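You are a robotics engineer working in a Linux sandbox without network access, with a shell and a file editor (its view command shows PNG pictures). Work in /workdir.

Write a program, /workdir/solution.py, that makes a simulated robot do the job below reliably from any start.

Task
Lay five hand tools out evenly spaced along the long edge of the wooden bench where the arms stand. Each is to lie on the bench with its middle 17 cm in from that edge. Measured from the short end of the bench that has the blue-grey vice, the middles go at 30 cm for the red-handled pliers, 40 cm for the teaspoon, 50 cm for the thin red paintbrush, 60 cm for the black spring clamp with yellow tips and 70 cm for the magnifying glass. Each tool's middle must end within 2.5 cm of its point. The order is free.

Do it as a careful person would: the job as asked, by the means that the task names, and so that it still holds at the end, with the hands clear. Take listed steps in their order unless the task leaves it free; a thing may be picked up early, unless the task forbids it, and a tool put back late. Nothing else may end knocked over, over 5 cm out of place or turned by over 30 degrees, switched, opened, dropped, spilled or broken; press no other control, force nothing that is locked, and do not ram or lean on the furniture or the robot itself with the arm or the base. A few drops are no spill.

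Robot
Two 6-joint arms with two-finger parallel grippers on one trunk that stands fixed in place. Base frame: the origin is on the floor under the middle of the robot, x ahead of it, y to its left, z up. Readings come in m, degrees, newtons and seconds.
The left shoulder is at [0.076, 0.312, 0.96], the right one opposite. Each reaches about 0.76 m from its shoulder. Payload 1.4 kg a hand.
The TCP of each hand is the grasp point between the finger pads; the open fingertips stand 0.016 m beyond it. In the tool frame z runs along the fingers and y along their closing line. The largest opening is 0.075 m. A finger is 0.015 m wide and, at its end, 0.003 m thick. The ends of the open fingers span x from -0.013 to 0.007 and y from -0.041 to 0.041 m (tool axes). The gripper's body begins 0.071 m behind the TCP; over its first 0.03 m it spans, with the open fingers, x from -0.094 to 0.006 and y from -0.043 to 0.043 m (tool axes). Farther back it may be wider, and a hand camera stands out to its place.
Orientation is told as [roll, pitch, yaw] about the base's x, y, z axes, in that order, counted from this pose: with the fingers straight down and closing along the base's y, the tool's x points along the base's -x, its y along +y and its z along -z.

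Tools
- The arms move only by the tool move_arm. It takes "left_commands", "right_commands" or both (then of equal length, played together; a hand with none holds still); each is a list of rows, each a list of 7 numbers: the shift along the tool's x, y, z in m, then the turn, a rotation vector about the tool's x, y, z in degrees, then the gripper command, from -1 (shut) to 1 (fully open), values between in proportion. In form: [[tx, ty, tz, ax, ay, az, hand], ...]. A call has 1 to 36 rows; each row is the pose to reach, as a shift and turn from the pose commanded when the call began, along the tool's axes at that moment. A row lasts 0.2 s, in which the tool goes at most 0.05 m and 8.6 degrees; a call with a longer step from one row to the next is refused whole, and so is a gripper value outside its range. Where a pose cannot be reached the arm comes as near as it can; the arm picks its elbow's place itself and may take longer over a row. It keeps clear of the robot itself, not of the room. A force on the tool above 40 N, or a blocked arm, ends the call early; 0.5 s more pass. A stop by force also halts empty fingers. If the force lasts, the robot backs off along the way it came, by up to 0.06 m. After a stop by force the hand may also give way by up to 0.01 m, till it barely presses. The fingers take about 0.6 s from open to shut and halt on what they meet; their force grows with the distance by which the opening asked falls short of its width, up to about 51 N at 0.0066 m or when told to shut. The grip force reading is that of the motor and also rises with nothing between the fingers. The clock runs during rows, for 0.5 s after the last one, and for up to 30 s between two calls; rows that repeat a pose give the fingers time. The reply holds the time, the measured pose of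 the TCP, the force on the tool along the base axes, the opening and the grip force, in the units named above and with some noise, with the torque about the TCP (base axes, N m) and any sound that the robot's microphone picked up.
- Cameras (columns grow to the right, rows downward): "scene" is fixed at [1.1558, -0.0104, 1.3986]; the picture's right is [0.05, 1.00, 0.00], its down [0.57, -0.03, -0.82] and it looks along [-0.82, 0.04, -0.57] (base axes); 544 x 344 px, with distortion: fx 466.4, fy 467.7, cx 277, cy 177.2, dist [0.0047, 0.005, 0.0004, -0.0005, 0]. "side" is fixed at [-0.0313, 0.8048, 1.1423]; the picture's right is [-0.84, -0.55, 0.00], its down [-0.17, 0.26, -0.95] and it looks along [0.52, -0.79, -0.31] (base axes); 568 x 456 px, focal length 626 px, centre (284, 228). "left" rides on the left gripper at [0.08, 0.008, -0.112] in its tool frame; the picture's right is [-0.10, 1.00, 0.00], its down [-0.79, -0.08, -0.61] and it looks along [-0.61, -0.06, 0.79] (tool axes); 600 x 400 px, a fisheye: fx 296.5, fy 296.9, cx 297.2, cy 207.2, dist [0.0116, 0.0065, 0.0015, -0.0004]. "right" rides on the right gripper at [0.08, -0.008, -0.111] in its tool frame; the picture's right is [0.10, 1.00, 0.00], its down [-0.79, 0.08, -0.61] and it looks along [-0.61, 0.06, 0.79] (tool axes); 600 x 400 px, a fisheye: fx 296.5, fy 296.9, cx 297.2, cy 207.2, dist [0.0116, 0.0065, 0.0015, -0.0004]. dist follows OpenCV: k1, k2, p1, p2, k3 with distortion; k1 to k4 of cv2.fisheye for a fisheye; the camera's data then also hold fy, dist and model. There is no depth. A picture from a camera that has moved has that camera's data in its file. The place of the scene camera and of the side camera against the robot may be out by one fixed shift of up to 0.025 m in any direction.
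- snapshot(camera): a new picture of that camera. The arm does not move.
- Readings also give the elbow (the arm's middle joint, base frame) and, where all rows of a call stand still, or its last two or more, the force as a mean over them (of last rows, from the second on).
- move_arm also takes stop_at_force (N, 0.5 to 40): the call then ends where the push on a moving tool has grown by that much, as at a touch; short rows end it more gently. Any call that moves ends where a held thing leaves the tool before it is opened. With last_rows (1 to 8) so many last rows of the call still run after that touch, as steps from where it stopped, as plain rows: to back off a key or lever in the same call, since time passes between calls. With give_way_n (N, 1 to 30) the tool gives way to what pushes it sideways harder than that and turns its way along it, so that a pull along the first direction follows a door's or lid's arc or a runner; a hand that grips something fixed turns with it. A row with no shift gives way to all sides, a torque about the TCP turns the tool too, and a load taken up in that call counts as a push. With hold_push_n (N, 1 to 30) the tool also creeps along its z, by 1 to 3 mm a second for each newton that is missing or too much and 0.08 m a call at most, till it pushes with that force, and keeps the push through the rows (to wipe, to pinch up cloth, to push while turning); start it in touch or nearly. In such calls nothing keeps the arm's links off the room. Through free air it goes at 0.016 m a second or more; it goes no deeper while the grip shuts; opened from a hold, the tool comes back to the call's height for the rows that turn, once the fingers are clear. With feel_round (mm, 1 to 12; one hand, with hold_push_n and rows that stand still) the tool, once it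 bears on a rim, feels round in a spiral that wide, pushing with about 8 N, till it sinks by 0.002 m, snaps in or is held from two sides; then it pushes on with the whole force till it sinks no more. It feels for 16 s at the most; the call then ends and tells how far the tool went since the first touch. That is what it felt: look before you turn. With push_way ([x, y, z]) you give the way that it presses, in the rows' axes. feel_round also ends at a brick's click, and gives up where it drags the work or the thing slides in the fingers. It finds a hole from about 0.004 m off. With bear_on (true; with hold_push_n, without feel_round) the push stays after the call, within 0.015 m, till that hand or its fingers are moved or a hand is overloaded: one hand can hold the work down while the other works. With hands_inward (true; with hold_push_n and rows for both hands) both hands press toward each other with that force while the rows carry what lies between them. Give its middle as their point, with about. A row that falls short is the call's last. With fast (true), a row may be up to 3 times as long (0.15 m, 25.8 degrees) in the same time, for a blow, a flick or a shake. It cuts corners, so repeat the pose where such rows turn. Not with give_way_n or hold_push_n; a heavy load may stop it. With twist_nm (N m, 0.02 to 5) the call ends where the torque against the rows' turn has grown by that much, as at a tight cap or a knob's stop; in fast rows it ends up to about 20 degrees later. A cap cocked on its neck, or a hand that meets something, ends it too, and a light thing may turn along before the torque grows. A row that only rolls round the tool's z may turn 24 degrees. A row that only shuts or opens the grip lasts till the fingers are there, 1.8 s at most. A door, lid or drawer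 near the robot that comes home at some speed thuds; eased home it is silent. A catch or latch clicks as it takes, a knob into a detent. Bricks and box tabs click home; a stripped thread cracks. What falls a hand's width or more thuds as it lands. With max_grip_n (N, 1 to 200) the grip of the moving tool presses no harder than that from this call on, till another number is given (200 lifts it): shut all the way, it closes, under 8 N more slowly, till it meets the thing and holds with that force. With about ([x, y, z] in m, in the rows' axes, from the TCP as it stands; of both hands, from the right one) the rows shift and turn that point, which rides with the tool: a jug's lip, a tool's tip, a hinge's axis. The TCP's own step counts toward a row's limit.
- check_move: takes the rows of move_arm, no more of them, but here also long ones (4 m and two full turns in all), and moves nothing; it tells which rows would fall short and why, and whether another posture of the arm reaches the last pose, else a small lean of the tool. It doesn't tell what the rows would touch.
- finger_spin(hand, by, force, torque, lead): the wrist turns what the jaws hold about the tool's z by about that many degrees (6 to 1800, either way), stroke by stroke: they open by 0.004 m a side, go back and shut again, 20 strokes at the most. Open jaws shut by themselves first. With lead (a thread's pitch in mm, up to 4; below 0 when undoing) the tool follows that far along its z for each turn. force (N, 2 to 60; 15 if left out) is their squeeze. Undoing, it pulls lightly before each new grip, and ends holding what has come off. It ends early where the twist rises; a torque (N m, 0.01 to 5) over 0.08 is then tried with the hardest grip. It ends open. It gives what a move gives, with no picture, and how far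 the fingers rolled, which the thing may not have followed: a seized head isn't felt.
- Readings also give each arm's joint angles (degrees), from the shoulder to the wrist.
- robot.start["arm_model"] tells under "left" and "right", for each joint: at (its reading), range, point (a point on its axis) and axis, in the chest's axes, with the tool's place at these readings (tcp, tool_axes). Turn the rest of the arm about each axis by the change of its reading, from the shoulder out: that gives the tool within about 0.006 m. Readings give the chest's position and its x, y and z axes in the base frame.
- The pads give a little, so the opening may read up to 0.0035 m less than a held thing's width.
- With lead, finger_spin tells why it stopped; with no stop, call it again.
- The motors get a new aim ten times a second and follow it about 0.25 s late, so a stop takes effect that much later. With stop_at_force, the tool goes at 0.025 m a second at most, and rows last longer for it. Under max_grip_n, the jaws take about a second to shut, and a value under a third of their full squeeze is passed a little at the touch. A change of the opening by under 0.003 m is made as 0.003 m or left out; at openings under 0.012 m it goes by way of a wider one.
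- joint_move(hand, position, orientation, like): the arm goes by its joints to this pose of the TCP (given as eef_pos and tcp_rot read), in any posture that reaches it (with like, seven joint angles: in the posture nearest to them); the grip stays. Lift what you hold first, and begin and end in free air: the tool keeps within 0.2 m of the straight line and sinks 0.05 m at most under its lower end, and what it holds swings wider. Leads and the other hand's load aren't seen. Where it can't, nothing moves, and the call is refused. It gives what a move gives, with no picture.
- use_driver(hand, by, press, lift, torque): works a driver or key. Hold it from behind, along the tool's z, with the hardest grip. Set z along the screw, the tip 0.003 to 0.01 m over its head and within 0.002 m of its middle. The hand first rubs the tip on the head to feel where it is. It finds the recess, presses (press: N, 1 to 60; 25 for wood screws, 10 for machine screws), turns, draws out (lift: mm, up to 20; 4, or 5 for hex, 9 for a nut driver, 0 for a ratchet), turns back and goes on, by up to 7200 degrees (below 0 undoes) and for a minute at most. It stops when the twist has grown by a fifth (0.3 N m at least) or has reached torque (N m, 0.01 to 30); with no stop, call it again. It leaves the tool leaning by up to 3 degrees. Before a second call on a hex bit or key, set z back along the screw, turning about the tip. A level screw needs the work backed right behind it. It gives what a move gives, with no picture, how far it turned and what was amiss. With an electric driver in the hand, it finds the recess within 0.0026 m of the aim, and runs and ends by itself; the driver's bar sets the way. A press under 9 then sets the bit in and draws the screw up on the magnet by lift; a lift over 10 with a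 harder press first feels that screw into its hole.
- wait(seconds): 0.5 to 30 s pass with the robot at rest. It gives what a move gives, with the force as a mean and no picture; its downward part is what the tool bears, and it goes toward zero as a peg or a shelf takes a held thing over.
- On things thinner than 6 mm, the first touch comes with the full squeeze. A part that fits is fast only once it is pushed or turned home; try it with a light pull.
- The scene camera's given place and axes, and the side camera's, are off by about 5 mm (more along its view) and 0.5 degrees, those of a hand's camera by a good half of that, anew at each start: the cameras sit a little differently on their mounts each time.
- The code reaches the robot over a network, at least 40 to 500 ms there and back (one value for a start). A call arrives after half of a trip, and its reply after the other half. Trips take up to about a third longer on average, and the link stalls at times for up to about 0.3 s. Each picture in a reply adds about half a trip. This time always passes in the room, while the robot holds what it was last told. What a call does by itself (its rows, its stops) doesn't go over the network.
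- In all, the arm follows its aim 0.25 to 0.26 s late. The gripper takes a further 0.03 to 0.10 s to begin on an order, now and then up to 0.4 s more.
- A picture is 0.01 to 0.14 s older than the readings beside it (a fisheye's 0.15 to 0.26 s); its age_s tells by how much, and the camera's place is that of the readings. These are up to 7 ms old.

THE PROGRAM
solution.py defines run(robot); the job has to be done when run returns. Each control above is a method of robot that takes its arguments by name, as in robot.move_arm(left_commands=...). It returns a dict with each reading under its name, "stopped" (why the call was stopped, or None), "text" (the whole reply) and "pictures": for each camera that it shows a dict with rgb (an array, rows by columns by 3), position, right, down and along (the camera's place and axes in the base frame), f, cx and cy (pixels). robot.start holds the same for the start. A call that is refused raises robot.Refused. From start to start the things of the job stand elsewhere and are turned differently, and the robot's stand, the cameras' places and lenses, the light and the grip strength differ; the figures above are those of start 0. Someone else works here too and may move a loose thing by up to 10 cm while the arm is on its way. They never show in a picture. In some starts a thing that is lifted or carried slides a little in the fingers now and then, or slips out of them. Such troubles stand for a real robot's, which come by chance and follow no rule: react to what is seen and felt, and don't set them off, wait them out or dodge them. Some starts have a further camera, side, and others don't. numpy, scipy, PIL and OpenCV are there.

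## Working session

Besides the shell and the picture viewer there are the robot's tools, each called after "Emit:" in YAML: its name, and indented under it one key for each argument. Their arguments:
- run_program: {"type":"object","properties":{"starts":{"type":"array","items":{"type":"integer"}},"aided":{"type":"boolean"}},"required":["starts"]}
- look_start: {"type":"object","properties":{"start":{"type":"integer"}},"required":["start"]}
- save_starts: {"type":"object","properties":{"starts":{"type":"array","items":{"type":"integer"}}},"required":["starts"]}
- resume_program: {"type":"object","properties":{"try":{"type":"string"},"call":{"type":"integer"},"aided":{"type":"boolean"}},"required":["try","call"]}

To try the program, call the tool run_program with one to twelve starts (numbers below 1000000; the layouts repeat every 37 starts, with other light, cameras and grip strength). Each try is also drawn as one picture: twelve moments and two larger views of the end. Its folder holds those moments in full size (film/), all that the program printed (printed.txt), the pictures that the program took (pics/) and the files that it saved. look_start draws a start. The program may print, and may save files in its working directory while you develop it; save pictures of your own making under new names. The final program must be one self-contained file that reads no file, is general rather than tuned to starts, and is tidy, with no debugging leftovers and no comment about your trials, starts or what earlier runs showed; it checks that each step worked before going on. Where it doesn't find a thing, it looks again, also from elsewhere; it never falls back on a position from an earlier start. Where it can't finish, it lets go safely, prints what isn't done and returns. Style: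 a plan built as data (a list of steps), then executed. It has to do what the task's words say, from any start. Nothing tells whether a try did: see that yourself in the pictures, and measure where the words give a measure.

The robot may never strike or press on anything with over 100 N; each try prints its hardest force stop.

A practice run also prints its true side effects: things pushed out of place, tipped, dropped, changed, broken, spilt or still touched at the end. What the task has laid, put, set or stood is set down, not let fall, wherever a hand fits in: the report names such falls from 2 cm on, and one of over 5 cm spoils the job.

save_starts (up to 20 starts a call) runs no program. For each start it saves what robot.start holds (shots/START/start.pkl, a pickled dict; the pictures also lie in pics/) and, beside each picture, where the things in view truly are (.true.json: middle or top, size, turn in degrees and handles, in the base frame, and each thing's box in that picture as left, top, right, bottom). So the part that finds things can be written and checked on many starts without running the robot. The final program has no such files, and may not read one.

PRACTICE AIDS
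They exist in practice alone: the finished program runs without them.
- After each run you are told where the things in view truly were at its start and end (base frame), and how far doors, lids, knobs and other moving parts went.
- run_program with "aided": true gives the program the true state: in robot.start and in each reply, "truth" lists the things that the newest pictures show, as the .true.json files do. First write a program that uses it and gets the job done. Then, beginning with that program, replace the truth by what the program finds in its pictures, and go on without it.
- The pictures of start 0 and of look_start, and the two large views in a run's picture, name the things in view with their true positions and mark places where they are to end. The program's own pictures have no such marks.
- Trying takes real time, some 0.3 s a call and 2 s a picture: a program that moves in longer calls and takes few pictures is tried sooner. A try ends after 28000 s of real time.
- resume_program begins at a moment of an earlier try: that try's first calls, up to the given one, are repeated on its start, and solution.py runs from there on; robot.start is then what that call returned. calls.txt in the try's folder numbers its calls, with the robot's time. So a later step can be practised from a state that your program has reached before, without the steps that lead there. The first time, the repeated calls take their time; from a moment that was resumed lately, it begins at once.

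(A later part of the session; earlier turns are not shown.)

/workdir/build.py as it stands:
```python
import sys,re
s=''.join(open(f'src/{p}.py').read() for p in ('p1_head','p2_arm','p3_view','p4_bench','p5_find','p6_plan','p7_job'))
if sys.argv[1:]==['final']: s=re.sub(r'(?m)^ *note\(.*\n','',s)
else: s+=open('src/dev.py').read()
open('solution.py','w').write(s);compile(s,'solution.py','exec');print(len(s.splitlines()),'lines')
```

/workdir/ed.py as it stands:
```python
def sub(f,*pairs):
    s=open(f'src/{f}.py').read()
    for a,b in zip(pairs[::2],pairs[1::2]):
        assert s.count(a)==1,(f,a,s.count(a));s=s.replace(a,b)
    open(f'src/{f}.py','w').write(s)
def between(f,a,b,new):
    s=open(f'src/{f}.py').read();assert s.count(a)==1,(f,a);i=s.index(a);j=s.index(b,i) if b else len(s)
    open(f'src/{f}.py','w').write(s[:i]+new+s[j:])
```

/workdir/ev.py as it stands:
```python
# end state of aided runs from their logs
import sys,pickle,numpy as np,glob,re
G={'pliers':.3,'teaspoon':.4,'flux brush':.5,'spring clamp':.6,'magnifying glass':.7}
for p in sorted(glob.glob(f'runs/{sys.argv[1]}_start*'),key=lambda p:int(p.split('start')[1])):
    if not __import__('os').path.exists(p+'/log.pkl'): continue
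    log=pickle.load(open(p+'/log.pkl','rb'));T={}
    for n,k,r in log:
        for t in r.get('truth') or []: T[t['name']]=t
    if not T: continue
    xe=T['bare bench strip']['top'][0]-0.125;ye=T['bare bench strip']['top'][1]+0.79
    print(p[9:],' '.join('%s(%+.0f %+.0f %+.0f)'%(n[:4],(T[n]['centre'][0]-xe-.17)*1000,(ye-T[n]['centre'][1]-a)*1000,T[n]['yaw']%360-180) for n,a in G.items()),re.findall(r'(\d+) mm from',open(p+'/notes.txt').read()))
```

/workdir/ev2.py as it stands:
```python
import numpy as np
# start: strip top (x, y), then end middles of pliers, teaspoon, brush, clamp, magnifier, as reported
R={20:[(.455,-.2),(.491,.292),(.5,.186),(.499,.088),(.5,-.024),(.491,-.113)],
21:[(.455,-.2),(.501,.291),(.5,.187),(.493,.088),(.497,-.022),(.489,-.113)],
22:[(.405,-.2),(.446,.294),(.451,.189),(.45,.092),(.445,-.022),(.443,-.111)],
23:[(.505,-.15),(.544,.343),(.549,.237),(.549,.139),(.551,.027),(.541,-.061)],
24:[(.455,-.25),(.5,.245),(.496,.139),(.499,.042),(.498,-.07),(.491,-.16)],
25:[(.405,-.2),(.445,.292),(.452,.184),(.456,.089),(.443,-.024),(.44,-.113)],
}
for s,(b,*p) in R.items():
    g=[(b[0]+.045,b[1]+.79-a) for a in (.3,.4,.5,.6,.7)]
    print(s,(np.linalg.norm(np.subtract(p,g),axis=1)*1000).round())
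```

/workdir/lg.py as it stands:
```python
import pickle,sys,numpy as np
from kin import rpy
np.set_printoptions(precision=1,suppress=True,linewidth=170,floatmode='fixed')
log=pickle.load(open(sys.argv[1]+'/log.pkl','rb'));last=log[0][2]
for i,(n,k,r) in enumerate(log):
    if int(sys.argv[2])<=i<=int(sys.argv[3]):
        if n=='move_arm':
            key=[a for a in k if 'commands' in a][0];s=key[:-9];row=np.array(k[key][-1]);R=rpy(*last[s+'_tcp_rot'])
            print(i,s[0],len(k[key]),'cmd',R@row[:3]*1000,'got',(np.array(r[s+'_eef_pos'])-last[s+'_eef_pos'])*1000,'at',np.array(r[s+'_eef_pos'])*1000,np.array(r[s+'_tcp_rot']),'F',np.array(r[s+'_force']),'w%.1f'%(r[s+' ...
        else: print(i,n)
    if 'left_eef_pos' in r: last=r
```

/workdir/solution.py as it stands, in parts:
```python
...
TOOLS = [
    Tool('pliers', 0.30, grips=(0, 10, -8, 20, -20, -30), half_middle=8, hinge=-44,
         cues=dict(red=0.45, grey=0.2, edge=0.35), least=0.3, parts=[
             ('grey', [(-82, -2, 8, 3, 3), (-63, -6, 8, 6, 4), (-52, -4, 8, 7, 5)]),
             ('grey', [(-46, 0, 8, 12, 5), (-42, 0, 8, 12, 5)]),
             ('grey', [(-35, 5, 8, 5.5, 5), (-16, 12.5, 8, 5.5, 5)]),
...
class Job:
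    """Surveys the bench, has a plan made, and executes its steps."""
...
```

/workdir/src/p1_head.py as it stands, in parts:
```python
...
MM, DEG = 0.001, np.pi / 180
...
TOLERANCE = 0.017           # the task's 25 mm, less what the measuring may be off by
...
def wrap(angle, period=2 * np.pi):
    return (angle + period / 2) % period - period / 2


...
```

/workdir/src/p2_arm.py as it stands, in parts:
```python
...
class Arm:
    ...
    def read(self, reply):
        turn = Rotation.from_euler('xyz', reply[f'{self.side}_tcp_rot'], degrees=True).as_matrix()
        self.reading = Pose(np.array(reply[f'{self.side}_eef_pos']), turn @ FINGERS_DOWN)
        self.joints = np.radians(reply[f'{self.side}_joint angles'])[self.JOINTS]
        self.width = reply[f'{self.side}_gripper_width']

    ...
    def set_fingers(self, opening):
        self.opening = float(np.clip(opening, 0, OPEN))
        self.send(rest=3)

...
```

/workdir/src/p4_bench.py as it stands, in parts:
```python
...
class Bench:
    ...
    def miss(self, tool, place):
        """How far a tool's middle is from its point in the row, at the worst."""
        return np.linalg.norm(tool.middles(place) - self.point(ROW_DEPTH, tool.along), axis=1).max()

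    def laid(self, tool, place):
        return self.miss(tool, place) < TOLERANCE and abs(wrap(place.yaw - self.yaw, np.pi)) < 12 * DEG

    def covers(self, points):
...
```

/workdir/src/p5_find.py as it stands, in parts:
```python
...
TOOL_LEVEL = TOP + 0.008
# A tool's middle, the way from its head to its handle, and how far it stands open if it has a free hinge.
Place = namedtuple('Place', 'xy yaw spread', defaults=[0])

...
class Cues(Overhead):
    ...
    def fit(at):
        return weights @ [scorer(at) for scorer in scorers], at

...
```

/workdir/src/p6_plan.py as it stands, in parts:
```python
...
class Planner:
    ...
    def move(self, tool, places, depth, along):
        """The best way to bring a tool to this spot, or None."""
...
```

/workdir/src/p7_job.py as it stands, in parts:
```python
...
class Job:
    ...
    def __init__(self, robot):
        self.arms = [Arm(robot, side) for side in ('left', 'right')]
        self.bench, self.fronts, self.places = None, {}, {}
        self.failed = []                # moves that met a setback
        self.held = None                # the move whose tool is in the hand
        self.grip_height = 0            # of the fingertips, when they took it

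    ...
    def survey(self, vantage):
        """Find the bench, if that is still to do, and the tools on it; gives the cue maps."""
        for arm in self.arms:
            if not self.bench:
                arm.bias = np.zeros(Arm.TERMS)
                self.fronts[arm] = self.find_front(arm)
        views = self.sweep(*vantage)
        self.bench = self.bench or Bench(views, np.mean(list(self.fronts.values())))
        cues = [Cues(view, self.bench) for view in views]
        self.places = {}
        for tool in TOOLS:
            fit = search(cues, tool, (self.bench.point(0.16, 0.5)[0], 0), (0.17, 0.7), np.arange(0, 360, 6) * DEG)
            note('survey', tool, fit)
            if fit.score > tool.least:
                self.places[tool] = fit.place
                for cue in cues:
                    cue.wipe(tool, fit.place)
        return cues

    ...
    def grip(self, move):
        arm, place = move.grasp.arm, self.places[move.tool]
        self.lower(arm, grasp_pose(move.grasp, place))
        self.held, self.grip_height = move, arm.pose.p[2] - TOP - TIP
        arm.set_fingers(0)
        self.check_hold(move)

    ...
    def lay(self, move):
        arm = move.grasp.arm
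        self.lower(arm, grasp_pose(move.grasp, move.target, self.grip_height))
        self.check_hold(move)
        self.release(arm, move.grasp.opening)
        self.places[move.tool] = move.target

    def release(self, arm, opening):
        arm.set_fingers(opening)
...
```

View /workdir/runs/017_start25/film.png

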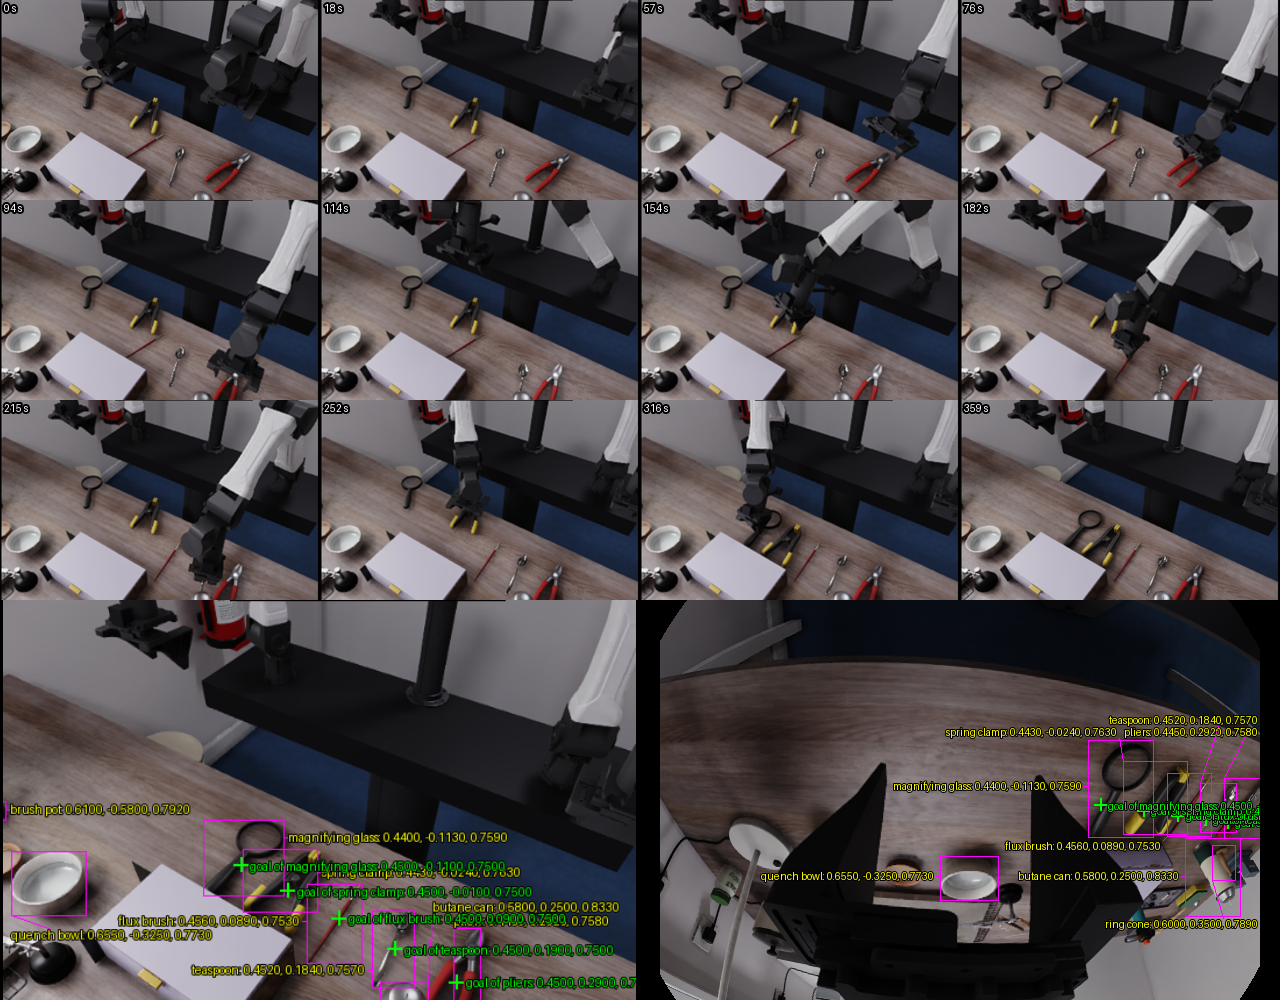

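Emit:
run_program:
  starts: [26,27,28,29,30,31]

```text
start 26: the program ran to its end; ended at 302 s after 223 calls; force stops 0; side effects: none; picture: runs/018_start26/film.png
truly, at the start (base frame, m): pliers middle [0.504, 0.147, 0.758], turned 160.0 degrees; bare bench strip top [0.505, -0.25, 0.75], turned 90.0 degrees; teaspoon middle [0.443, 0.045, 0.757], turned -165.0 degrees; flux brush middle [0.446, -0.091, 0.753], turned 160.0 degrees; spring clamp middle [0.544, -0.181, 0.763], turned -165.0 degrees; magnifying glass middle [0.549, -0.324, 0.759], turned -145.0 degrees; steel heat shield middle [0.739, -0.245, 0.785], turned 90.0 degrees; lilac case lid middle [0.722, -0.097, 0.822], turned to -0.0 degrees (shut 0.0, open 105.0); lilac case middle [0.722, -0.097, 0.784], turned 90.0 degrees
truly, at the end (base frame, m): pliers middle [0.546, 0.249, 0.758], turned 179.0 degrees; bare bench strip top [0.505, -0.25, 0.75], turned 90.0 degrees; teaspoon middle [0.555, 0.144, 0.757], turned -169.0 degrees; flux brush middle [0.548, 0.042, 0.753], turned -180.0 degrees; spring clamp middle [0.553, -0.072, 0.763], turned 179.0 degrees; magnifying glass middle [0.543, -0.157, 0.759], turned -179.0 degrees
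truly, parts that move: lilac case lid turns from 0 (shut) to 105 (open) degrees: -0 at the start, -0 to -0 on the way, -0 at the end; vice jaw slides from 0 (shut) to 38 (open) mm: 0 at the start, 0 to 0 on the way, 0 at the end; torch igniter button slides from 0 (shut) to 5 (open) mm: -0 at the start, -0 to -0 on the way, -0 at the end; vice crank turns from 0 (shut) to 3420 (open) degrees: 0 at the start, 0 to 0 on the way, 0 at the end; torch gas knob turns from 0 (shut) to 120 (open) degrees: 0 at the start, 0 to 0 on the way, 0 at the end; third hand swivel turns from -80 (shut) to 80 (open) degrees: 0 at the start, 0 to 0 on the way, 0 at the end; third hand arm turns from -25 (shut) to 50 (open) degrees: 0 at the start, 0 to 0 on the way, 0 at the end; third hand jaw turns from 0 (shut) to 10 (open) degrees: -0 at the start, -0 to -0 on the way, -0 at the end
Looking again: the left arm was stopped: stopped in row 4 (left hand): the held thing left the tool; the commanded pose is now the measured one.
Done: all five tools lie in the row.

start 27: the program ran to its end; ended at 290 s after 199 calls; force stops 0; side effects: none; picture: runs/018_start27/film.png
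truly, at the start (base frame, m): pliers middle [0.429, 0.222, 0.758], turned 160.0 degrees; bare bench strip top [0.455, -0.25, 0.75], turned 90.0 degrees; teaspoon middle [0.509, 0.028, 0.757], turned -165.0 degrees; flux brush middle [0.398, -0.055, 0.753], turned 160.0 degrees; spring clamp middle [0.445, -0.201, 0.763], turned -165.0 degrees; magnifying glass middle [0.464, -0.381, 0.759], turned -145.0 degrees; lilac case lid middle [0.672, -0.097, 0.822], turned to -0.0 degrees (shut 0.0, open 105.0); steel heat shield middle [0.689, -0.245, 0.785], turned 90.0 degrees; lilac case middle [0.672, -0.097, 0.784], turned 90.0 degrees; quench bowl middle [0.705, -0.375, 0.773], turned 90.0 degrees
truly, at the end (base frame, m): pliers middle [0.498, 0.24, 0.758], turned 179.0 degrees; bare bench strip top [0.455, -0.25, 0.75], turned 90.0 degrees; teaspoon middle [0.498, 0.138, 0.757], turned 180.0 degrees; flux brush middle [0.497, 0.04, 0.753], turned 180.0 degrees; spring clamp middle [0.499, -0.071, 0.763], turned 180.0 degrees; magnifying glass middle [0.49, -0.161, 0.759], turned -179.0 degrees; butane can middle [0.63, 0.2, 0.833], turned 90.0 degrees; ring cone middle [0.65, 0.3, 0.789], turned 90.0 degrees
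truly, parts that move: lilac case lid turns from 0 (shut) to 105 (open) degrees: -0 at the start, -0 to -0 on the way, -0 at the end; vice jaw slides from 0 (shut) to 38 (open) mm: 0 at the start, 0 to 0 on the way, 0 at the end; torch gas knob turns from 0 (shut) to 120 (open) degrees: 0 at the start, 0 to 0 on the way, 0 at the end; torch igniter button slides from 0 (shut) to 5 (open) mm: -0 at the start, -0 to -0 on the way, -0 at the end; third hand swivel turns from -80 (shut) to 80 (open) degrees: 0 at the start, 0 to 0 on the way, 0 at the end; third hand arm turns from -25 (shut) to 50 (open) degrees: 0 at the start, 0 to 0 on the way, 0 at the end; third hand jaw turns from 0 (shut) to 10 (open) degrees: -0 at the start, -0 to -0 on the way, -0 at the end
Done: all five tools lie in the row.

start 28: the program ran to its end; ended at 297 s after 206 calls; force stops 0; side effects: none; picture: runs/018_start28/film.png
truly, at the start (base frame, m): pliers middle [0.483, 0.207, 0.758], turned 160.0 degrees; bare bench strip top [0.455, -0.2, 0.75], turned 90.0 degrees; teaspoon middle [0.436, 0.095, 0.757], turned -165.0 degrees; flux brush middle [0.395, 0.005, 0.753], turned 160.0 degrees; spring clamp middle [0.389, -0.124, 0.763], turned -165.0 degrees; magnifying glass middle [0.489, -0.348, 0.759], turned -145.0 degrees; butane can middle [0.63, 0.25, 0.833], turned 90.0 degrees; lilac case lid middle [0.672, -0.047, 0.822], turned to -0.0 degrees (shut 0.0, open 105.0); lilac case middle [0.672, -0.047, 0.784], turned 90.0 degrees; steel heat shield middle [0.689, -0.195, 0.785], turned 90.0 degrees; ring cone middle [0.65, 0.35, 0.789], turned 90.0 degrees
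truly, at the end (base frame, m): pliers middle [0.49, 0.295, 0.758], turned 180.0 degrees; bare bench strip top [0.455, -0.2, 0.75], turned 90.0 degrees; teaspoon middle [0.498, 0.189, 0.757], turned -179.0 degrees; flux brush middle [0.509, 0.085, 0.753], turned -179.0 degrees; spring clamp middle [0.495, -0.022, 0.763], turned -180.0 degrees; magnifying glass middle [0.495, -0.109, 0.759], turned -179.0 degrees; butane can middle [0.63, 0.25, 0.833], turned 90.0 degrees; ring cone middle [0.65, 0.35, 0.789], turned 90.0 degrees
truly, parts that move: lilac case lid turns from 0 (shut) to 105 (open) degrees: -0 at the start, -0 to -0 on the way, -0 at the end; vice jaw slides from 0 (shut) to 38 (open) mm: 0 at the start, 0 to 0 on the way, 0 at the end; torch gas knob turns from 0 (shut) to 120 (open) degrees: 0 at the start, 0 to 0 on the way, 0 at the end; torch igniter button slides from 0 (shut) to 5 (open) mm: -0 at the start, -0 to -0 on the way, -0 at the end; vice crank turns from 0 (shut) to 3420 (open) degrees: 0 at the start, 0 to 0 on the way, 0 at the end; third hand swivel turns from -80 (shut) to 80 (open) degrees: 0 at the start, 0 to 0 on the way, 0 at the end; third hand jaw turns from 0 (shut) to 10 (open) degrees: -0 at the start, -0 to -0 on the way, -0 at the end; third hand arm turns from -25 (shut) to 50 (open) degrees: 0 at the start, 0 to 0 on the way, 0 at the end
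Done: all five tools lie in the row.

start 29: the program ran to its end; ended at 340 s after 232 calls; force stops 0; side effects: none; picture: runs/018_start29/film.png
truly, at the start (base frame, m): pliers middle [0.468, 0.207, 0.758], turned 160.0 degrees; bare bench strip top [0.455, -0.25, 0.75], turned 90.0 degrees; teaspoon middle [0.427, 0.05, 0.757], turned -165.0 degrees; flux brush middle [0.423, -0.04, 0.753], turned 160.0 degrees; spring clamp middle [0.504, -0.15, 0.763], turned -165.0 degrees; magnifying glass middle [0.512, -0.369, 0.759], turned -145.0 degrees; lilac case lid middle [0.672, -0.097, 0.822], turned to -0.0 degrees (shut 0.0, open 105.0); lilac case middle [0.672, -0.097, 0.784], turned 90.0 degrees; steel heat shield middle [0.689, -0.245, 0.785], turned 90.0 degrees
truly, at the end (base frame, m): pliers middle [0.499, 0.242, 0.758], turned 180.0 degrees; bare bench strip top [0.455, -0.25, 0.75], turned 90.0 degrees; teaspoon middle [0.498, 0.137, 0.757], turned -177.0 degrees; flux brush middle [0.491, 0.038, 0.753], turned 180.0 degrees; spring clamp middle [0.496, -0.071, 0.763], turned 180.0 degrees; magnifying glass middle [0.49, -0.161, 0.759], turned -179.0 degrees; butane can middle [0.63, 0.2, 0.833], turned 90.0 degrees; ring cone middle [0.65, 0.3, 0.789], turned 90.0 degrees
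truly, parts that move: lilac case lid turns from 0 (shut) to 105 (open) degrees: -0 at the start, -0 to -0 on the way, -0 at the end; vice jaw slides from 0 (shut) to 38 (open) mm: 0 at the start, 0 to 0 on the way, 0 at the end; torch gas knob turns from 0 (shut) to 120 (open) degrees: 0 at the start, 0 to 0 on the way, 0 at the end; torch igniter button slides from 0 (shut) to 5 (open) mm: -0 at the start, -0 to -0 on the way, -0 at the end; vice crank turns from 0 (shut) to 3420 (open) degrees: 0 at the start, 0 to 0 on the way, 0 at the end; third hand swivel turns from -80 (shut) to 80 (open) degrees: 0 at the start, 0 to 0 on the way, 0 at the end; third hand arm turns from -25 (shut) to 50 (open) degrees: 0 at the start, 0 to 0 on the way, 0 at the end; third hand jaw turns from 0 (shut) to 10 (open) degrees: -0 at the start, -0 to -0 on the way, -0 at the end
Looking again: no teaspoon at the expected place.
Done: all five tools lie in the row.

start 30: the program ran to its end; ended at 281 s after 205 calls; force stops 0; side effects: none; picture: runs/018_start30/film.png
truly, at the start (base frame, m): pliers middle [0.394, 0.235, 0.758], turned 160.0 degrees; bare bench strip top [0.405, -0.2, 0.75], turned 90.0 degrees; teaspoon middle [0.453, 0.121, 0.757], turned -165.0 degrees; flux brush middle [0.446, 0.043, 0.753], turned 160.0 degrees; spring clamp middle [0.46, -0.095, 0.763], turned -165.0 degrees; magnifying glass middle [0.442, -0.346, 0.759], turned -145.0 degrees; butane can middle [0.58, 0.25, 0.833], turned 90.0 degrees; lilac case lid middle [0.622, -0.047, 0.822], turned to -0.0 degrees (shut 0.0, open 105.0); steel heat shield middle [0.639, -0.195, 0.785], turned 90.0 degrees; lilac case middle [0.622, -0.047, 0.784], turned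 90.0 degrees; ring cone middle [0.6, 0.35, 0.789], turned 90.0 degrees; quench bowl middle [0.655, -0.325, 0.773], turned 90.0 degrees; torch igniter button middle [0.765, 0.125, 0.897], slid to -0.0 (shut 0.0, open 0.005); torch gas knob middle [0.765, 0.15, 0.875], turned to 0.0 degrees (shut 0.0, open 120.0)
truly, at the end (base frame, m): pliers middle [0.45, 0.295, 0.758], turned -180.0 degrees; bare bench strip top [0.405, -0.2, 0.75], turned 90.0 degrees; teaspoon middle [0.449, 0.191, 0.757], turned -180.0 degrees; flux brush middle [0.462, 0.087, 0.753], turned -179.0 degrees; spring clamp middle [0.443, -0.022, 0.763], turned 178.0 degrees; magnifying glass middle [0.442, -0.111, 0.759], turned -179.0 degrees; butane can middle [0.58, 0.25, 0.833], turned 90.0 degrees; ring cone middle [0.6, 0.35, 0.789], turned 90.0 degrees; brush pot middle [0.61, -0.58, 0.792], turned 90.0 degrees; quench bowl middle [0.655, -0.325, 0.773], turned 90.0 degrees; steel heat shield middle [0.639, -0.195, 0.785], turned 90.0 degrees
truly, parts that move: lilac case lid turns from 0 (shut) to 105 (open) degrees: -0 at the start, -0 to -0 on the way, -0 at the end; torch igniter button slides from 0 (shut) to 5 (open) mm: -0 at the start, -0 to -0 on the way, -0 at the end; torch gas knob turns from 0 (shut) to 120 (open) degrees: 0 at the start, 0 to 0 on the way, 0 at the end; vice jaw slides from 0 (shut) to 38 (open) mm: 0 at the start, 0 to 0 on the way, 0 at the end; vice crank turns from 0 (shut) to 3420 (open) degrees: 0 at the start, 0 to 0 on the way, 0 at the end; third hand swivel turns from -80 (shut) to 80 (open) degrees: 0 at the start, 0 to 0 on the way, 0 at the end; third hand arm turns from -25 (shut) to 50 (open) degrees: 0 at the start, 0 to 0 on the way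, 0 at the end; third hand jaw turns from 0 (shut) to 10 (open) degrees: -0 at the start, -0 to -0 on the way, -0 at the end
Done: all five tools lie in the row.

start 31: the program ran to its end; ended at 261 s after 201 calls; force stops 0; side effects: none; picture: runs/018_start31/film.png
truly, at the start (base frame, m): pliers middle [0.493, 0.248, 0.758], turned 160.0 degrees; bare bench strip top [0.455, -0.2, 0.75], turned 90.0 degrees; teaspoon middle [0.387, 0.117, 0.757], turned -165.0 degrees; flux brush middle [0.466, -0.018, 0.753], turned 161.0 degrees; spring clamp middle [0.477, -0.121, 0.763], turned -165.0 degrees; magnifying glass middle [0.528, -0.343, 0.759], turned -145.0 degrees; lilac case lid middle [0.672, -0.046, 0.822], turned to -0.0 degrees (shut 0.0, open 105.0); lilac case middle [0.672, -0.046, 0.784], turned 90.0 degrees; steel heat shield middle [0.689, -0.195, 0.785], turned 90.0 degrees; ring cone middle [0.65, 0.35, 0.789], turned 90.0 degrees; vice jaw middle [0.724, 0.49, 0.803], slid to 0.0 (shut 0.0, open 0.038)
truly, at the end (base frame, m): pliers middle [0.498, 0.293, 0.758], turned 180.0 degrees; bare bench strip top [0.455, -0.2, 0.75], turned 90.0 degrees; teaspoon middle [0.498, 0.188, 0.757], turned 179.0 degrees; flux brush middle [0.499, 0.089, 0.753], turned -180.0 degrees; spring clamp middle [0.498, -0.02, 0.763], turned -180.0 degrees; magnifying glass middle [0.493, -0.111, 0.759], turned -178.0 degrees; butane can middle [0.63, 0.25, 0.833], turned 90.0 degrees; ring cone middle [0.65, 0.35, 0.789], turned 90.0 degrees
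truly, parts that move: lilac case lid turns from 0 (shut) to 105 (open) degrees: -0 at the start, -0 to -0 on the way, -0 at the end; vice jaw slides from 0 (shut) to 38 (open) mm: 0 at the start, 0 to 0 on the way, 0 at the end; torch igniter button slides from 0 (shut) to 5 (open) mm: -0 at the start, -0 to -0 on the way, -0 at the end; torch gas knob turns from 0 (shut) to 120 (open) degrees: 0 at the start, 0 to 0 on the way, 0 at the end; third hand swivel turns from -80 (shut) to 80 (open) degrees: 0 at the start, 0 to 0 on the way, 0 at the end; third hand arm turns from -25 (shut) to 50 (open) degrees: 0 at the start, 0 to 0 on the way, 0 at the end; third hand jaw turns from 0 (shut) to 10 (open) degrees: -0 at the start, -0 to -0 on the way, -0 at the end
Done: all five tools lie in the row.
```

```bash
cd /workdir && python - <<'E'
s=open('ev2.py').read().replace('}\nfor','''26:[(.505,-.25),(.546,.249),(.555,.144),(.548,.042),(.553,-.072),(.543,-.157)],
27:[(.455,-.25),(.498,.24),(.498,.138),(.497,.04),(.499,-.071),(.49,-.161)],
28:[(.455,-.2),(.49,.295),(.498,.189),(.509,.085),(.495,-.022),(.495,-.109)],
29:[(.455,-.25),(.499,.242),(.498,.137),(.491,.038),(.496,-.071),(.49,-.161)],
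30:[(.405,-.2),(.45,.295),(.449,.191),(.462,.087),(.443,-.022),(.442,-.111)],
31:[(.455,-.2),(.498,.293),(.498,.188),(.499,.089),(.498,-.02),(.493,-.111)],
}\nfor''');open('ev2.py','w').write(s)
E
python ev2.py | tail -6; awk '{printf "%s%s", ($4=="snapshot"? "S"$1" ":"."), ""}' runs/018_start26/calls.txt; echo; ls runs/018_start26 runs/018_start26/pics | head -20 | tr '\n' ' '
```

```text
26 [10.  6.  3. 12.  8.]
27 [ 2.  3.  3. 11. 10.]
28 [11.  2. 10. 13.  5.]
29 [ 2.  4.  9. 12. 10.]
30 [ 5.  1. 12. 14.  8.]
31 [ 4.  3.  1. 10.  7.]
...S4 .S6 ..S9 .S11 .S13 .S15 ...S19 .S21 .S23 .S25 ..S28 .S30 ...........................S58 .S60 .S62 .....................S84 .S86 .S88 .S90 ...S94 .S96 .S98 .S100 ..S103 .S105 .............................S135 .S137 ..S140 ...........................S168 .S170 ..S173 ............................S202 ...S206 .S208 .S210 .S212 ...S216 .S218 .S220 .S222 .
runs/018_start26: calls.txt film film.png pics printed.txt solution.py  runs/018_start26/pics: 000_left.json 000_left.png 000_right.json 000_right.png 000_scene.json 000_scene.png 000_side.json 000_side.png 004_left.json 004_left.png 007_right.json 
```

View /workdir/runs/018_start26/film.png

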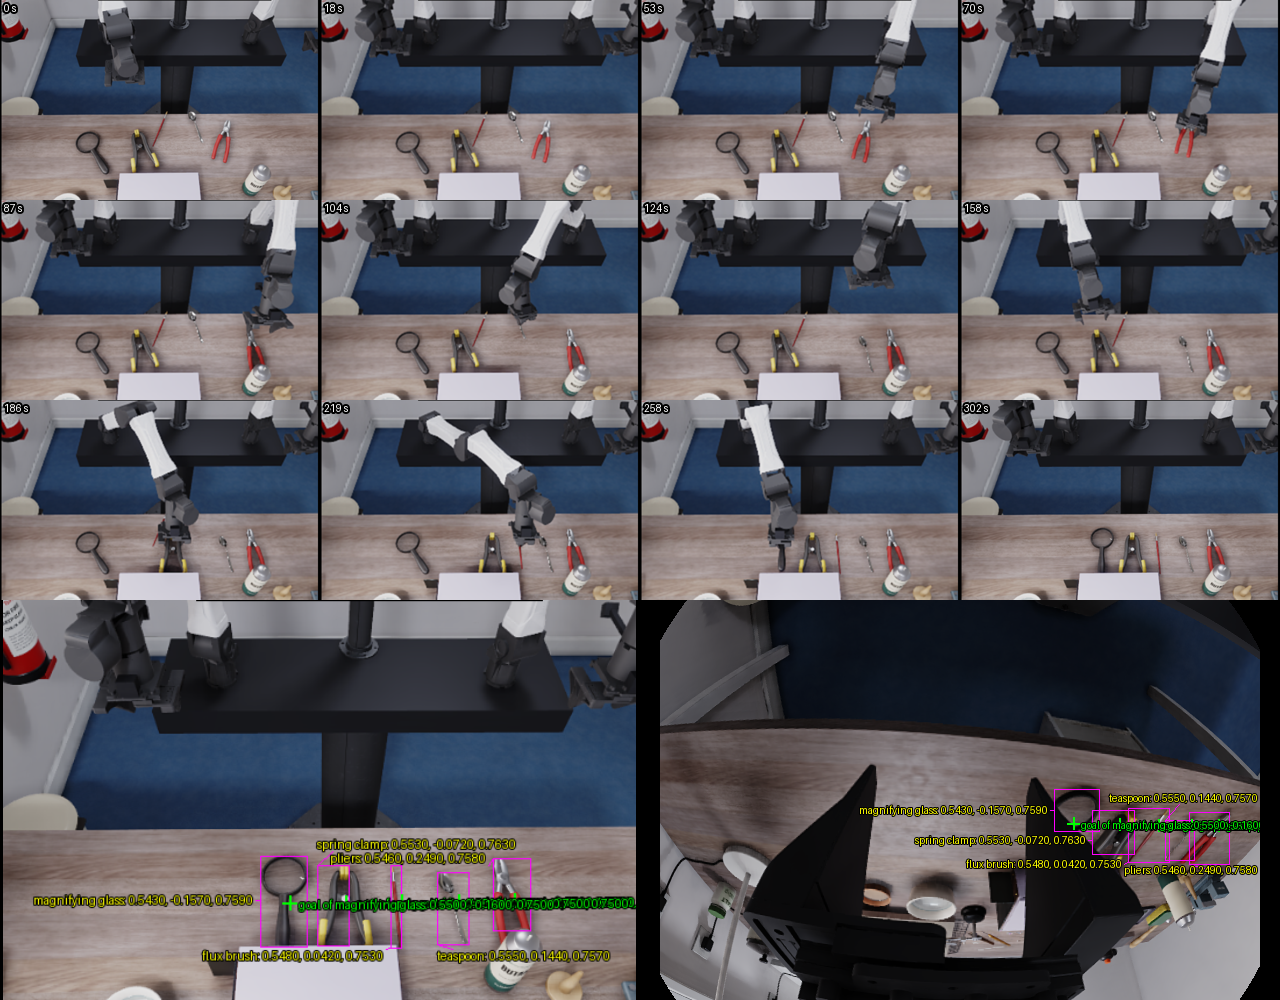

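```bash
cd /workdir && python - <<'E'
from ed import *
sub('p5_find',"""# A tool's middle, the way from its head to its handle, and how far it stands open if it has a free hinge.
Place = namedtuple('Place', 'xy yaw spread', defaults=[0])""",
"""# A tool's middle, the way from its head to its handle, how far it stands open if it has a free hinge,
# and whether it fell there instead of being set down.
Place = namedtuple('Place', 'xy yaw spread fallen', defaults=[0, False])""")
sub('p4_bench',"""        return self.miss(tool, place) < TOLERANCE and abs(wrap(place.yaw - self.yaw, np.pi)) < 12 * DEG
""","""        square = abs(wrap(place.yaw - self.yaw, np.pi)) < 12 * DEG
        return square and self.miss(tool, place) < TOLERANCE and not place.fallen
""")
sub('p7_job',"""        self.held = None                # the move whose tool is in the hand
""","""        self.taken = set()              # tools that were gripped and have not been laid since
        self.held = None                # the move whose tool is in the hand
""",
"                self.places[tool] = fit.place\n","                self.places[tool] = fit.place._replace(fallen=tool in self.taken)\n",
"""        arm.set_fingers(0)
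""","""        self.taken.add(move.tool)
        arm.set_fingers(0)
""",
"""        self.places[move.tool] = move.target
""","""        self.places[move.tool] = move.target
        self.taken.discard(move.tool)
""")
E
python build.py
```

```text
1187 lines
```

Emit:
run_program:
  starts: [26,18,19]
  aided: true

```text
start 26: the program ran to its end; ended at 277 s after 214 calls; force stops 0; side effects: none; picture: runs/019_start26/film.png
truly, at the start (base frame, m): pliers middle [0.504, 0.147, 0.758], turned 160.0 degrees; bare bench strip top [0.505, -0.25, 0.75], turned 90.0 degrees; teaspoon middle [0.443, 0.045, 0.757], turned -165.0 degrees; flux brush middle [0.446, -0.091, 0.753], turned 160.0 degrees; spring clamp middle [0.544, -0.181, 0.763], turned -165.0 degrees; magnifying glass middle [0.549, -0.324, 0.759], turned -145.0 degrees; steel heat shield middle [0.739, -0.245, 0.785], turned 90.0 degrees; lilac case lid middle [0.722, -0.097, 0.822], turned to -0.0 degrees (shut 0.0, open 105.0); lilac case middle [0.722, -0.097, 0.784], turned 90.0 degrees
truly, at the end (base frame, m): pliers middle [0.547, 0.247, 0.758], turned 180.0 degrees; bare bench strip top [0.505, -0.25, 0.75], turned 90.0 degrees; teaspoon middle [0.549, 0.137, 0.757], turned -178.0 degrees; flux brush middle [0.546, 0.044, 0.753], turned -180.0 degrees; spring clamp middle [0.551, -0.069, 0.763], turned 178.0 degrees; magnifying glass middle [0.542, -0.158, 0.759], turned -179.0 degrees
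truly, parts that move: lilac case lid turns from 0 (shut) to 105 (open) degrees: -0 at the start, -0 to -0 on the way, -0 at the end; vice jaw slides from 0 (shut) to 38 (open) mm: 0 at the start, 0 to 0 on the way, 0 at the end; torch igniter button slides from 0 (shut) to 5 (open) mm: -0 at the start, -0 to -0 on the way, -0 at the end; torch gas knob turns from 0 (shut) to 120 (open) degrees: 0 at the start, 0 to 0 on the way, 0 at the end; vice crank turns from 0 (shut) to 3420 (open) degrees: 0 at the start, 0 to 0 on the way, 0 at the end; third hand swivel turns from -80 (shut) to 80 (open) degrees: 0 at the start, 0 to 0 on the way, 0 at the end; third hand arm turns from -25 (shut) to 50 (open) degrees: 0 at the start, 0 to 0 on the way, 0 at the end; third hand jaw turns from 0 (shut) to 10 (open) degrees: -0 at the start, -0 to -0 on the way, -0 at the end
214 Done: all five tools lie in the row.

start 18: the program ran to its end; ended at 273 s after 199 calls; force stops 0; side effects: none; picture: runs/019_start18/film.png
truly, at the start (base frame, m): pliers middle [0.448, 0.207, 0.758], turned 160.0 degrees; bare bench strip top [0.455, -0.25, 0.75], turned 90.0 degrees; teaspoon middle [0.496, 0.072, 0.757], turned -165.0 degrees; flux brush middle [0.421, -0.035, 0.753], turned 160.0 degrees; spring clamp middle [0.412, -0.202, 0.763], turned -165.0 degrees; magnifying glass middle [0.45, -0.394, 0.759], turned -145.0 degrees; steel heat shield middle [0.689, -0.245, 0.785], turned 90.0 degrees; lilac case lid middle [0.672, -0.097, 0.822], turned to -0.0 degrees (shut 0.0, open 105.0); lilac case middle [0.672, -0.097, 0.784], turned 90.0 degrees; quench bowl middle [0.705, -0.375, 0.773], turned 90.0 degrees; vice jaw middle [0.724, 0.44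, 0.803], slid to 0.0 (shut 0.0, open 0.038); ring cone middle [0.65, 0.3, 0.789], turned 90.0 degrees
truly, at the end (base frame, m): pliers middle [0.499, 0.238, 0.758], turned 179.0 degrees; bare bench strip top [0.455, -0.25, 0.75], turned 90.0 degrees; teaspoon middle [0.499, 0.135, 0.757], turned 177.0 degrees; flux brush middle [0.494, 0.034, 0.753], turned -180.0 degrees; spring clamp middle [0.496, -0.072, 0.763], turned -180.0 degrees; magnifying glass middle [0.49, -0.161, 0.759], turned -179.0 degrees; butane can middle [0.63, 0.2, 0.833], turned 90.0 degrees; ring cone middle [0.65, 0.3, 0.789], turned 90.0 degrees
truly, parts that move: lilac case lid turns from 0 (shut) to 105 (open) degrees: -0 at the start, -0 to -0 on the way, -0 at the end; vice jaw slides from 0 (shut) to 38 (open) mm: 0 at the start, 0 to 0 on the way, 0 at the end; torch igniter button slides from 0 (shut) to 5 (open) mm: -0 at the start, -0 to -0 on the way, -0 at the end; torch gas knob turns from 0 (shut) to 120 (open) degrees: 0 at the start, 0 to 0 on the way, 0 at the end; third hand swivel turns from -80 (shut) to 80 (open) degrees: 0 at the start, 0 to 0 on the way, 0 at the end; third hand arm turns from -25 (shut) to 50 (open) degrees: 0 at the start, 0 to 0 on the way, 0 at the end; third hand jaw turns from 0 (shut) to 10 (open) degrees: -0 at the start, -0 to -0 on the way, -0 at the end
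199 Done: all five tools lie in the row.

start 19: the program ran to its end; ended at 259 s after 203 calls; force stops 0; side effects: none; picture: runs/019_start19/film.png
truly, at the start (base frame, m): pliers middle [0.477, 0.293, 0.758], turned 160.0 degrees; bare bench strip top [0.505, -0.2, 0.75], turned 90.0 degrees; teaspoon middle [0.479, 0.135, 0.757], turned -165.0 degrees; flux brush middle [0.536, 0.037, 0.753], turned 160.0 degrees; spring clamp middle [0.462, -0.082, 0.763], turned -165.0 degrees; magnifying glass middle [0.491, -0.31, 0.759], turned -145.0 degrees; steel heat shield middle [0.739, -0.195, 0.785], turned 90.0 degrees; lilac case lid middle [0.722, -0.047, 0.822], turned to -0.0 degrees (shut 0.0, open 105.0); lilac case middle [0.722, -0.047, 0.784], turned 90.0 degrees
truly, at the end (base frame, m): pliers middle [0.545, 0.29, 0.758], turned -180.0 degrees; bare bench strip top [0.505, -0.2, 0.75], turned 90.0 degrees; teaspoon middle [0.548, 0.186, 0.757], turned 179.0 degrees; flux brush middle [0.543, 0.087, 0.753], turned 180.0 degrees; spring clamp middle [0.549, -0.021, 0.763], turned 180.0 degrees; magnifying glass middle [0.538, -0.112, 0.759], turned -179.0 degrees
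truly, parts that move: lilac case lid turns from 0 (shut) to 105 (open) degrees: -0 at the start, -0 to -0 on the way, -0 at the end; vice jaw slides from 0 (shut) to 38 (open) mm: 0 at the start, 0 to 0 on the way, 0 at the end; torch gas knob turns from 0 (shut) to 120 (open) degrees: 0 at the start, 0 to 0 on the way, 0 at the end; torch igniter button slides from 0 (shut) to 5 (open) mm: -0 at the start, -0 to -0 on the way, -0 at the end; vice crank turns from 0 (shut) to 3420 (open) degrees: 0 at the start, 0 to 0 on the way, 0 at the end; third hand swivel turns from -80 (shut) to 80 (open) degrees: 0 at the start, 0 to 0 on the way, 0 at the end; third hand arm turns from -25 (shut) to 50 (open) degrees: 0 at the start, 0 to 0 on the way, 0 at the end
203 Done: all five tools lie in the row.
```

```bash
cd /workdir && python ev.py 019; cat >> solution.py <<'E'
def _j(s, r): _i(s, r); s.taken.add(TOOLS[4])
Job.__init__ = _j
E
```

```text
start18 plie(-1 +2 -1) teas(-1 +5 -3) flux(-6 +6 +0) spri(-4 +12 +0) magn(-10 +1 +1) ['9', '11', '9', '9', '4']
start19 plie(-5 +0 +0) teas(-2 +4 -1) flux(-7 +3 +0) spri(-1 +11 +0) magn(-12 +2 +1) ['8', '12', '11', '6', '3']
start26 plie(-3 -7 +0) teas(-1 +3 +2) flux(-4 -4 +0) spri(+1 +9 -2) magn(-8 -2 +1) ['9', '13', '9', '6', '3']
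```

Emit:
resume_program:
  try: "018_start26"
  call: 82

```text
start 26: the program ran to its end; ended at 451 s after 246 calls; force stops 0; side effects: none; picture: runs/020_start26/film.png
truly, at the start (base frame, m): pliers middle [0.504, 0.147, 0.758], turned 160.0 degrees; bare bench strip top [0.505, -0.25, 0.75], turned 90.0 degrees; teaspoon middle [0.443, 0.045, 0.757], turned -165.0 degrees; flux brush middle [0.446, -0.091, 0.753], turned 160.0 degrees; spring clamp middle [0.544, -0.181, 0.763], turned -165.0 degrees; magnifying glass middle [0.549, -0.324, 0.759], turned -145.0 degrees; steel heat shield middle [0.739, -0.245, 0.785], turned 90.0 degrees; lilac case lid middle [0.722, -0.097, 0.822], turned to -0.0 degrees (shut 0.0, open 105.0); lilac case middle [0.722, -0.097, 0.784], turned 90.0 degrees
truly, at the end (base frame, m): pliers middle [0.546, 0.249, 0.758], turned 179.0 degrees; bare bench strip top [0.505, -0.25, 0.75], turned 90.0 degrees; teaspoon middle [0.554, 0.136, 0.757], turned -177.0 degrees; flux brush middle [0.546, 0.041, 0.753], turned -180.0 degrees; spring clamp middle [0.551, -0.067, 0.763], turned 179.0 degrees; magnifying glass middle [0.544, -0.158, 0.759], turned 180.0 degrees
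truly, parts that move: lilac case lid turns from 0 (shut) to 105 (open) degrees: -0 at the start, -0 to -0 on the way, -0 at the end; vice jaw slides from 0 (shut) to 38 (open) mm: 0 at the start, 0 to 0 on the way, 0 at the end; vice crank turns from 0 (shut) to 3420 (open) degrees: 0 at the start, 0 to 0 on the way, 0 at the end; third hand swivel turns from -80 (shut) to 80 (open) degrees: 0 at the start, 0 to 0 on the way, 0 at the end; torch gas knob turns from 0 (shut) to 120 (open) degrees: 0 at the start, 0 to 0 on the way, 0 at the end; torch igniter button slides from 0 (shut) to 5 (open) mm: -0 at the start, -0 to -0 on the way, -0 at the end; third hand arm turns from -25 (shut) to 50 (open) degrees: 0 at the start, 0 to 0 on the way, 0 at the end; third hand jaw turns from 0 (shut) to 10 (open) degrees: -0 at the start, -0 to -0 on the way, -0 at the end
48 the right hand does not meet the bench where it should.
246 Done: all five tools lie in the row.
```

```bash
cd /workdir && grep -v -e width -e survey runs/020_start26/notes.txt | cut -c1-230 | head -12; python lg.py runs/020_start26 29 52 | cut -c1-150
```

```text
 24 edge [0.3 0.3 0.3 0.3 0.3 0.3 0.3 0.3] 16
 24 plan pain r a-5 t28 o37 ->(170.0 500.0 0.0) c1.0 | teas l a5 t28 o36 ->(170.0 400.0 0.0) c1.0 | spri r a-32 t28 o75 ->(170.0 589.5 0.0) c1.1 | magn r a5 t28 o44 ->(165.0 700.0 0.0) c1.8
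 26 sight paintb s0.55 v0.86 (63.1 630.1 -20.2) (64.5 630.2 -20.1)
 28 sight paintb s0.56 v0.93 (65.1 630.1 -20.2) (63.1 630.1 -20.2)
 37 touch True [-0.7 -0.4 -6.1]
 48 touch True [ 5.5  5.3 16.6]
 48 PRINT Looking again: the right hand does not meet the bench where it should.
 90 plan teas l a5 t28 o36 ->(170.0 400.0 0.0) c1.0 | spri r a-32 t28 o75 ->(170.0 589.5 0.0) c1.0 | pain l a-5 t22 o37 ->(170.0 500.0 0.0) c1.1 | magn r a5 t28 o44 ->(165.0 700.0 0.0) c1.7
 92 sight teaspo s0.50 v1.00 (172.3 395.7 8.2) (175.8 396.0 9.2)
 94 sight teaspo s0.52 v1.00 (173.3 395.6 8.2) (172.3 395.7 8.2)
103 touch True [-0.8  0.5 -4.6]
116 touch True [ 2.  -1.4  0.1]
29 r 3 cmd [  3.0  -0.4 -12.0] got [  3.7   0.7 -12.1] at [436.1 -74.9 799.9] [  3.9 -28.5 -25.5] F [-2.7 -1.4  1.5] w37.0 
30 r 2 cmd [  0.9  -0.8 -10.7] got [ 3.3  1.0 -9.1] at [439.4 -73.9 790.8] [  4.3 -28.5 -25.8] F [-0.7 -0.1  3.6] w37.0 
31 r 2 cmd [-1.0 -1.3 -6.1] got [-0.3 -2.0 -5.2] at [439.1 -75.9 785.6] [  4.5 -28.6 -26.0] F [-3.5 -1.4  2.5] w37.0 
32 r 1 cmd [-0.8 -0.2 -3.5] got [-2.0 -1.1 -5.3] at [437.1 -77.0 780.3] [  3.9 -28.0 -25.7] F [-5.4 -3.2  1.1] w37.0 
33 r 1 cmd [-0.0 -0.0 -3.0] got [-1.3 -0.6 -3.8] at [435.8 -77.6 776.5] [  3.4 -27.7 -25.5] F [-3.4 -1.9  2.8] w37.0 
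34 r 1 cmd [ 0.0 -0.0 -3.0] got [ 0.0 -0.1 -2.7] at [435.8 -77.7 773.8] [  3.4 -27.7 -25.5] F [-2.0 -0.8  1.5] w37.0 
35 r 1 cmd [ 0.0 -0.0 -3.0] got [ 0.8  0.6 -2.5] at [436.6 -77.1 771.3] [  3.5 -27.8 -25.5] F [-2.2 -1.1  2.1] w37.0 
36 r 1 cmd [-0.0  0.0 -3.0] got [ 0.6  0.4 -0.9] at [437.2 -76.7 770.4] [  3.6 -27.8 -25.6] F [-1.1  0.0  2.6] w36.9 
37 r 1 cmd [-0.0  0.0 -3.0] got [ 0.0  0.2 -0.2] at [437.2 -76.5 770.2] [  3.6 -27.8 -25.6] F [-2.3 -1.0  4.1] w36.9 
38 r 4 cmd [0.0 0.0 0.0] got [2.3 1.7 0.6] at [439.5 -74.8 770.8] [  4.3 -28.1 -25.5] F [-1.4 -0.4  4.0] w5.5 
39 r 5 cmd [-0.3 -0.2 39.8] got [-6.3 -4.4 22.1] at [433.2 -79.2 792.9] [  2.4 -27.1 -24.6] F [-0.2  0.4 -2.3] w5.5 
40 r 3 cmd [ 6.0  4.2 17.7] got [ 6.1  3.6 17.8] at [439.3 -75.6 810.7] [  4.1 -28.0 -25.4] F [ 0.1  0.3 -2.0] w5.5 
41 r 9 cmd [ 59.1 128.4   1.6] got [ 65.1 129.2  17.8] at [504.4  53.6 828.5] [  5.2 -30.3  -6.9] F [-3.6 -2.9 -0.2] w5.5 
42 r 2 cmd [ -6.0  -0.8 -16.2] got [ -5.6  -1.5 -15.2] at [498.8  52.1 813.3] [  3.6 -28.8  -5.0] F [-5.4 -5.0  0.7] w5.5 
43 r 3 cmd [39.5  0.0 -0.9] got [38.2  5.2 -2.5] at [537.0  57.3 810.8] [  4.0 -29.2  -4.9] F [ 1.4  1.1 -0.1] w5.5 
44 r 2 cmd [ 1.3 -5.2  1.6] got [-0.5 -6.4  2.7] at [536.5  50.9 813.5] [  3.1 -28.2  -4.9] F [-9.0 -6.2  0.6] w5.5 
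45 r 3 cmd [  1.1   0.7 -12.0] got [ -2.8  -1.8 -27.8] at [533.7  49.1 785.7] [  2.1 -27.1  -4.4] F [10.1  8.4 -3.1] w5.5 
46 r 2 cmd [ 2.9  1.9 -5.9] got [ 3.3  3.0 -4.5] at [537.0  52.1 781.2] [  3.5 -28.4  -5.0] F [11.6  9.2 -2.2] w5.5 
47 r 1 cmd [ 1.0  0.2 -3.4] got [ 0.1 -0.9 -1.4] at [537.1  51.2 779.8] [  3.5 -28.4  -5.0] F [-2.6 -2.3 -1.4] w5.5 
48 r 1 cmd [ 0.9  0.7 -3.0] got [6.8 6.4 9.6] at [543.9  57.6 789.4] [  5.1 -30.0  -5.9] F [7.3 5.9 0.6] w5.5 
49 r 3 cmd [-0.2 -0.2 23.4] got [-3.1 -4.0 11.6] at [540.8  53.6 801.0] [  4.2 -29.3  -5.6] F [ 0.2 -0.5 -0.9] w5.5 
50 r 3 cmd [ 2.9  3.8 11.8] got [ 4.0  3.6 18.6] at [544.8  57.2 819.6] [  5.2 -30.2  -5.9] F [-6.5 -5.4 -0.3] w5.5 
51 r 2 cmd [-0.9  0.2 -5.4] got [ -4.3  -1.2 -16.8] at [540.5  56.0 802.8] [  4.1 -29.2  -5.3] F [ 9.8  7.4 -2.1] w5.5 
52 r 2 cmd [2.5 1.1 8.0] got [ 4.1  1.3 15.0] at [544.6  57.3 817.8] [  5.3 -30.2  -6.0] F [-4.1 -4.1 -1.5] w5.5 
```

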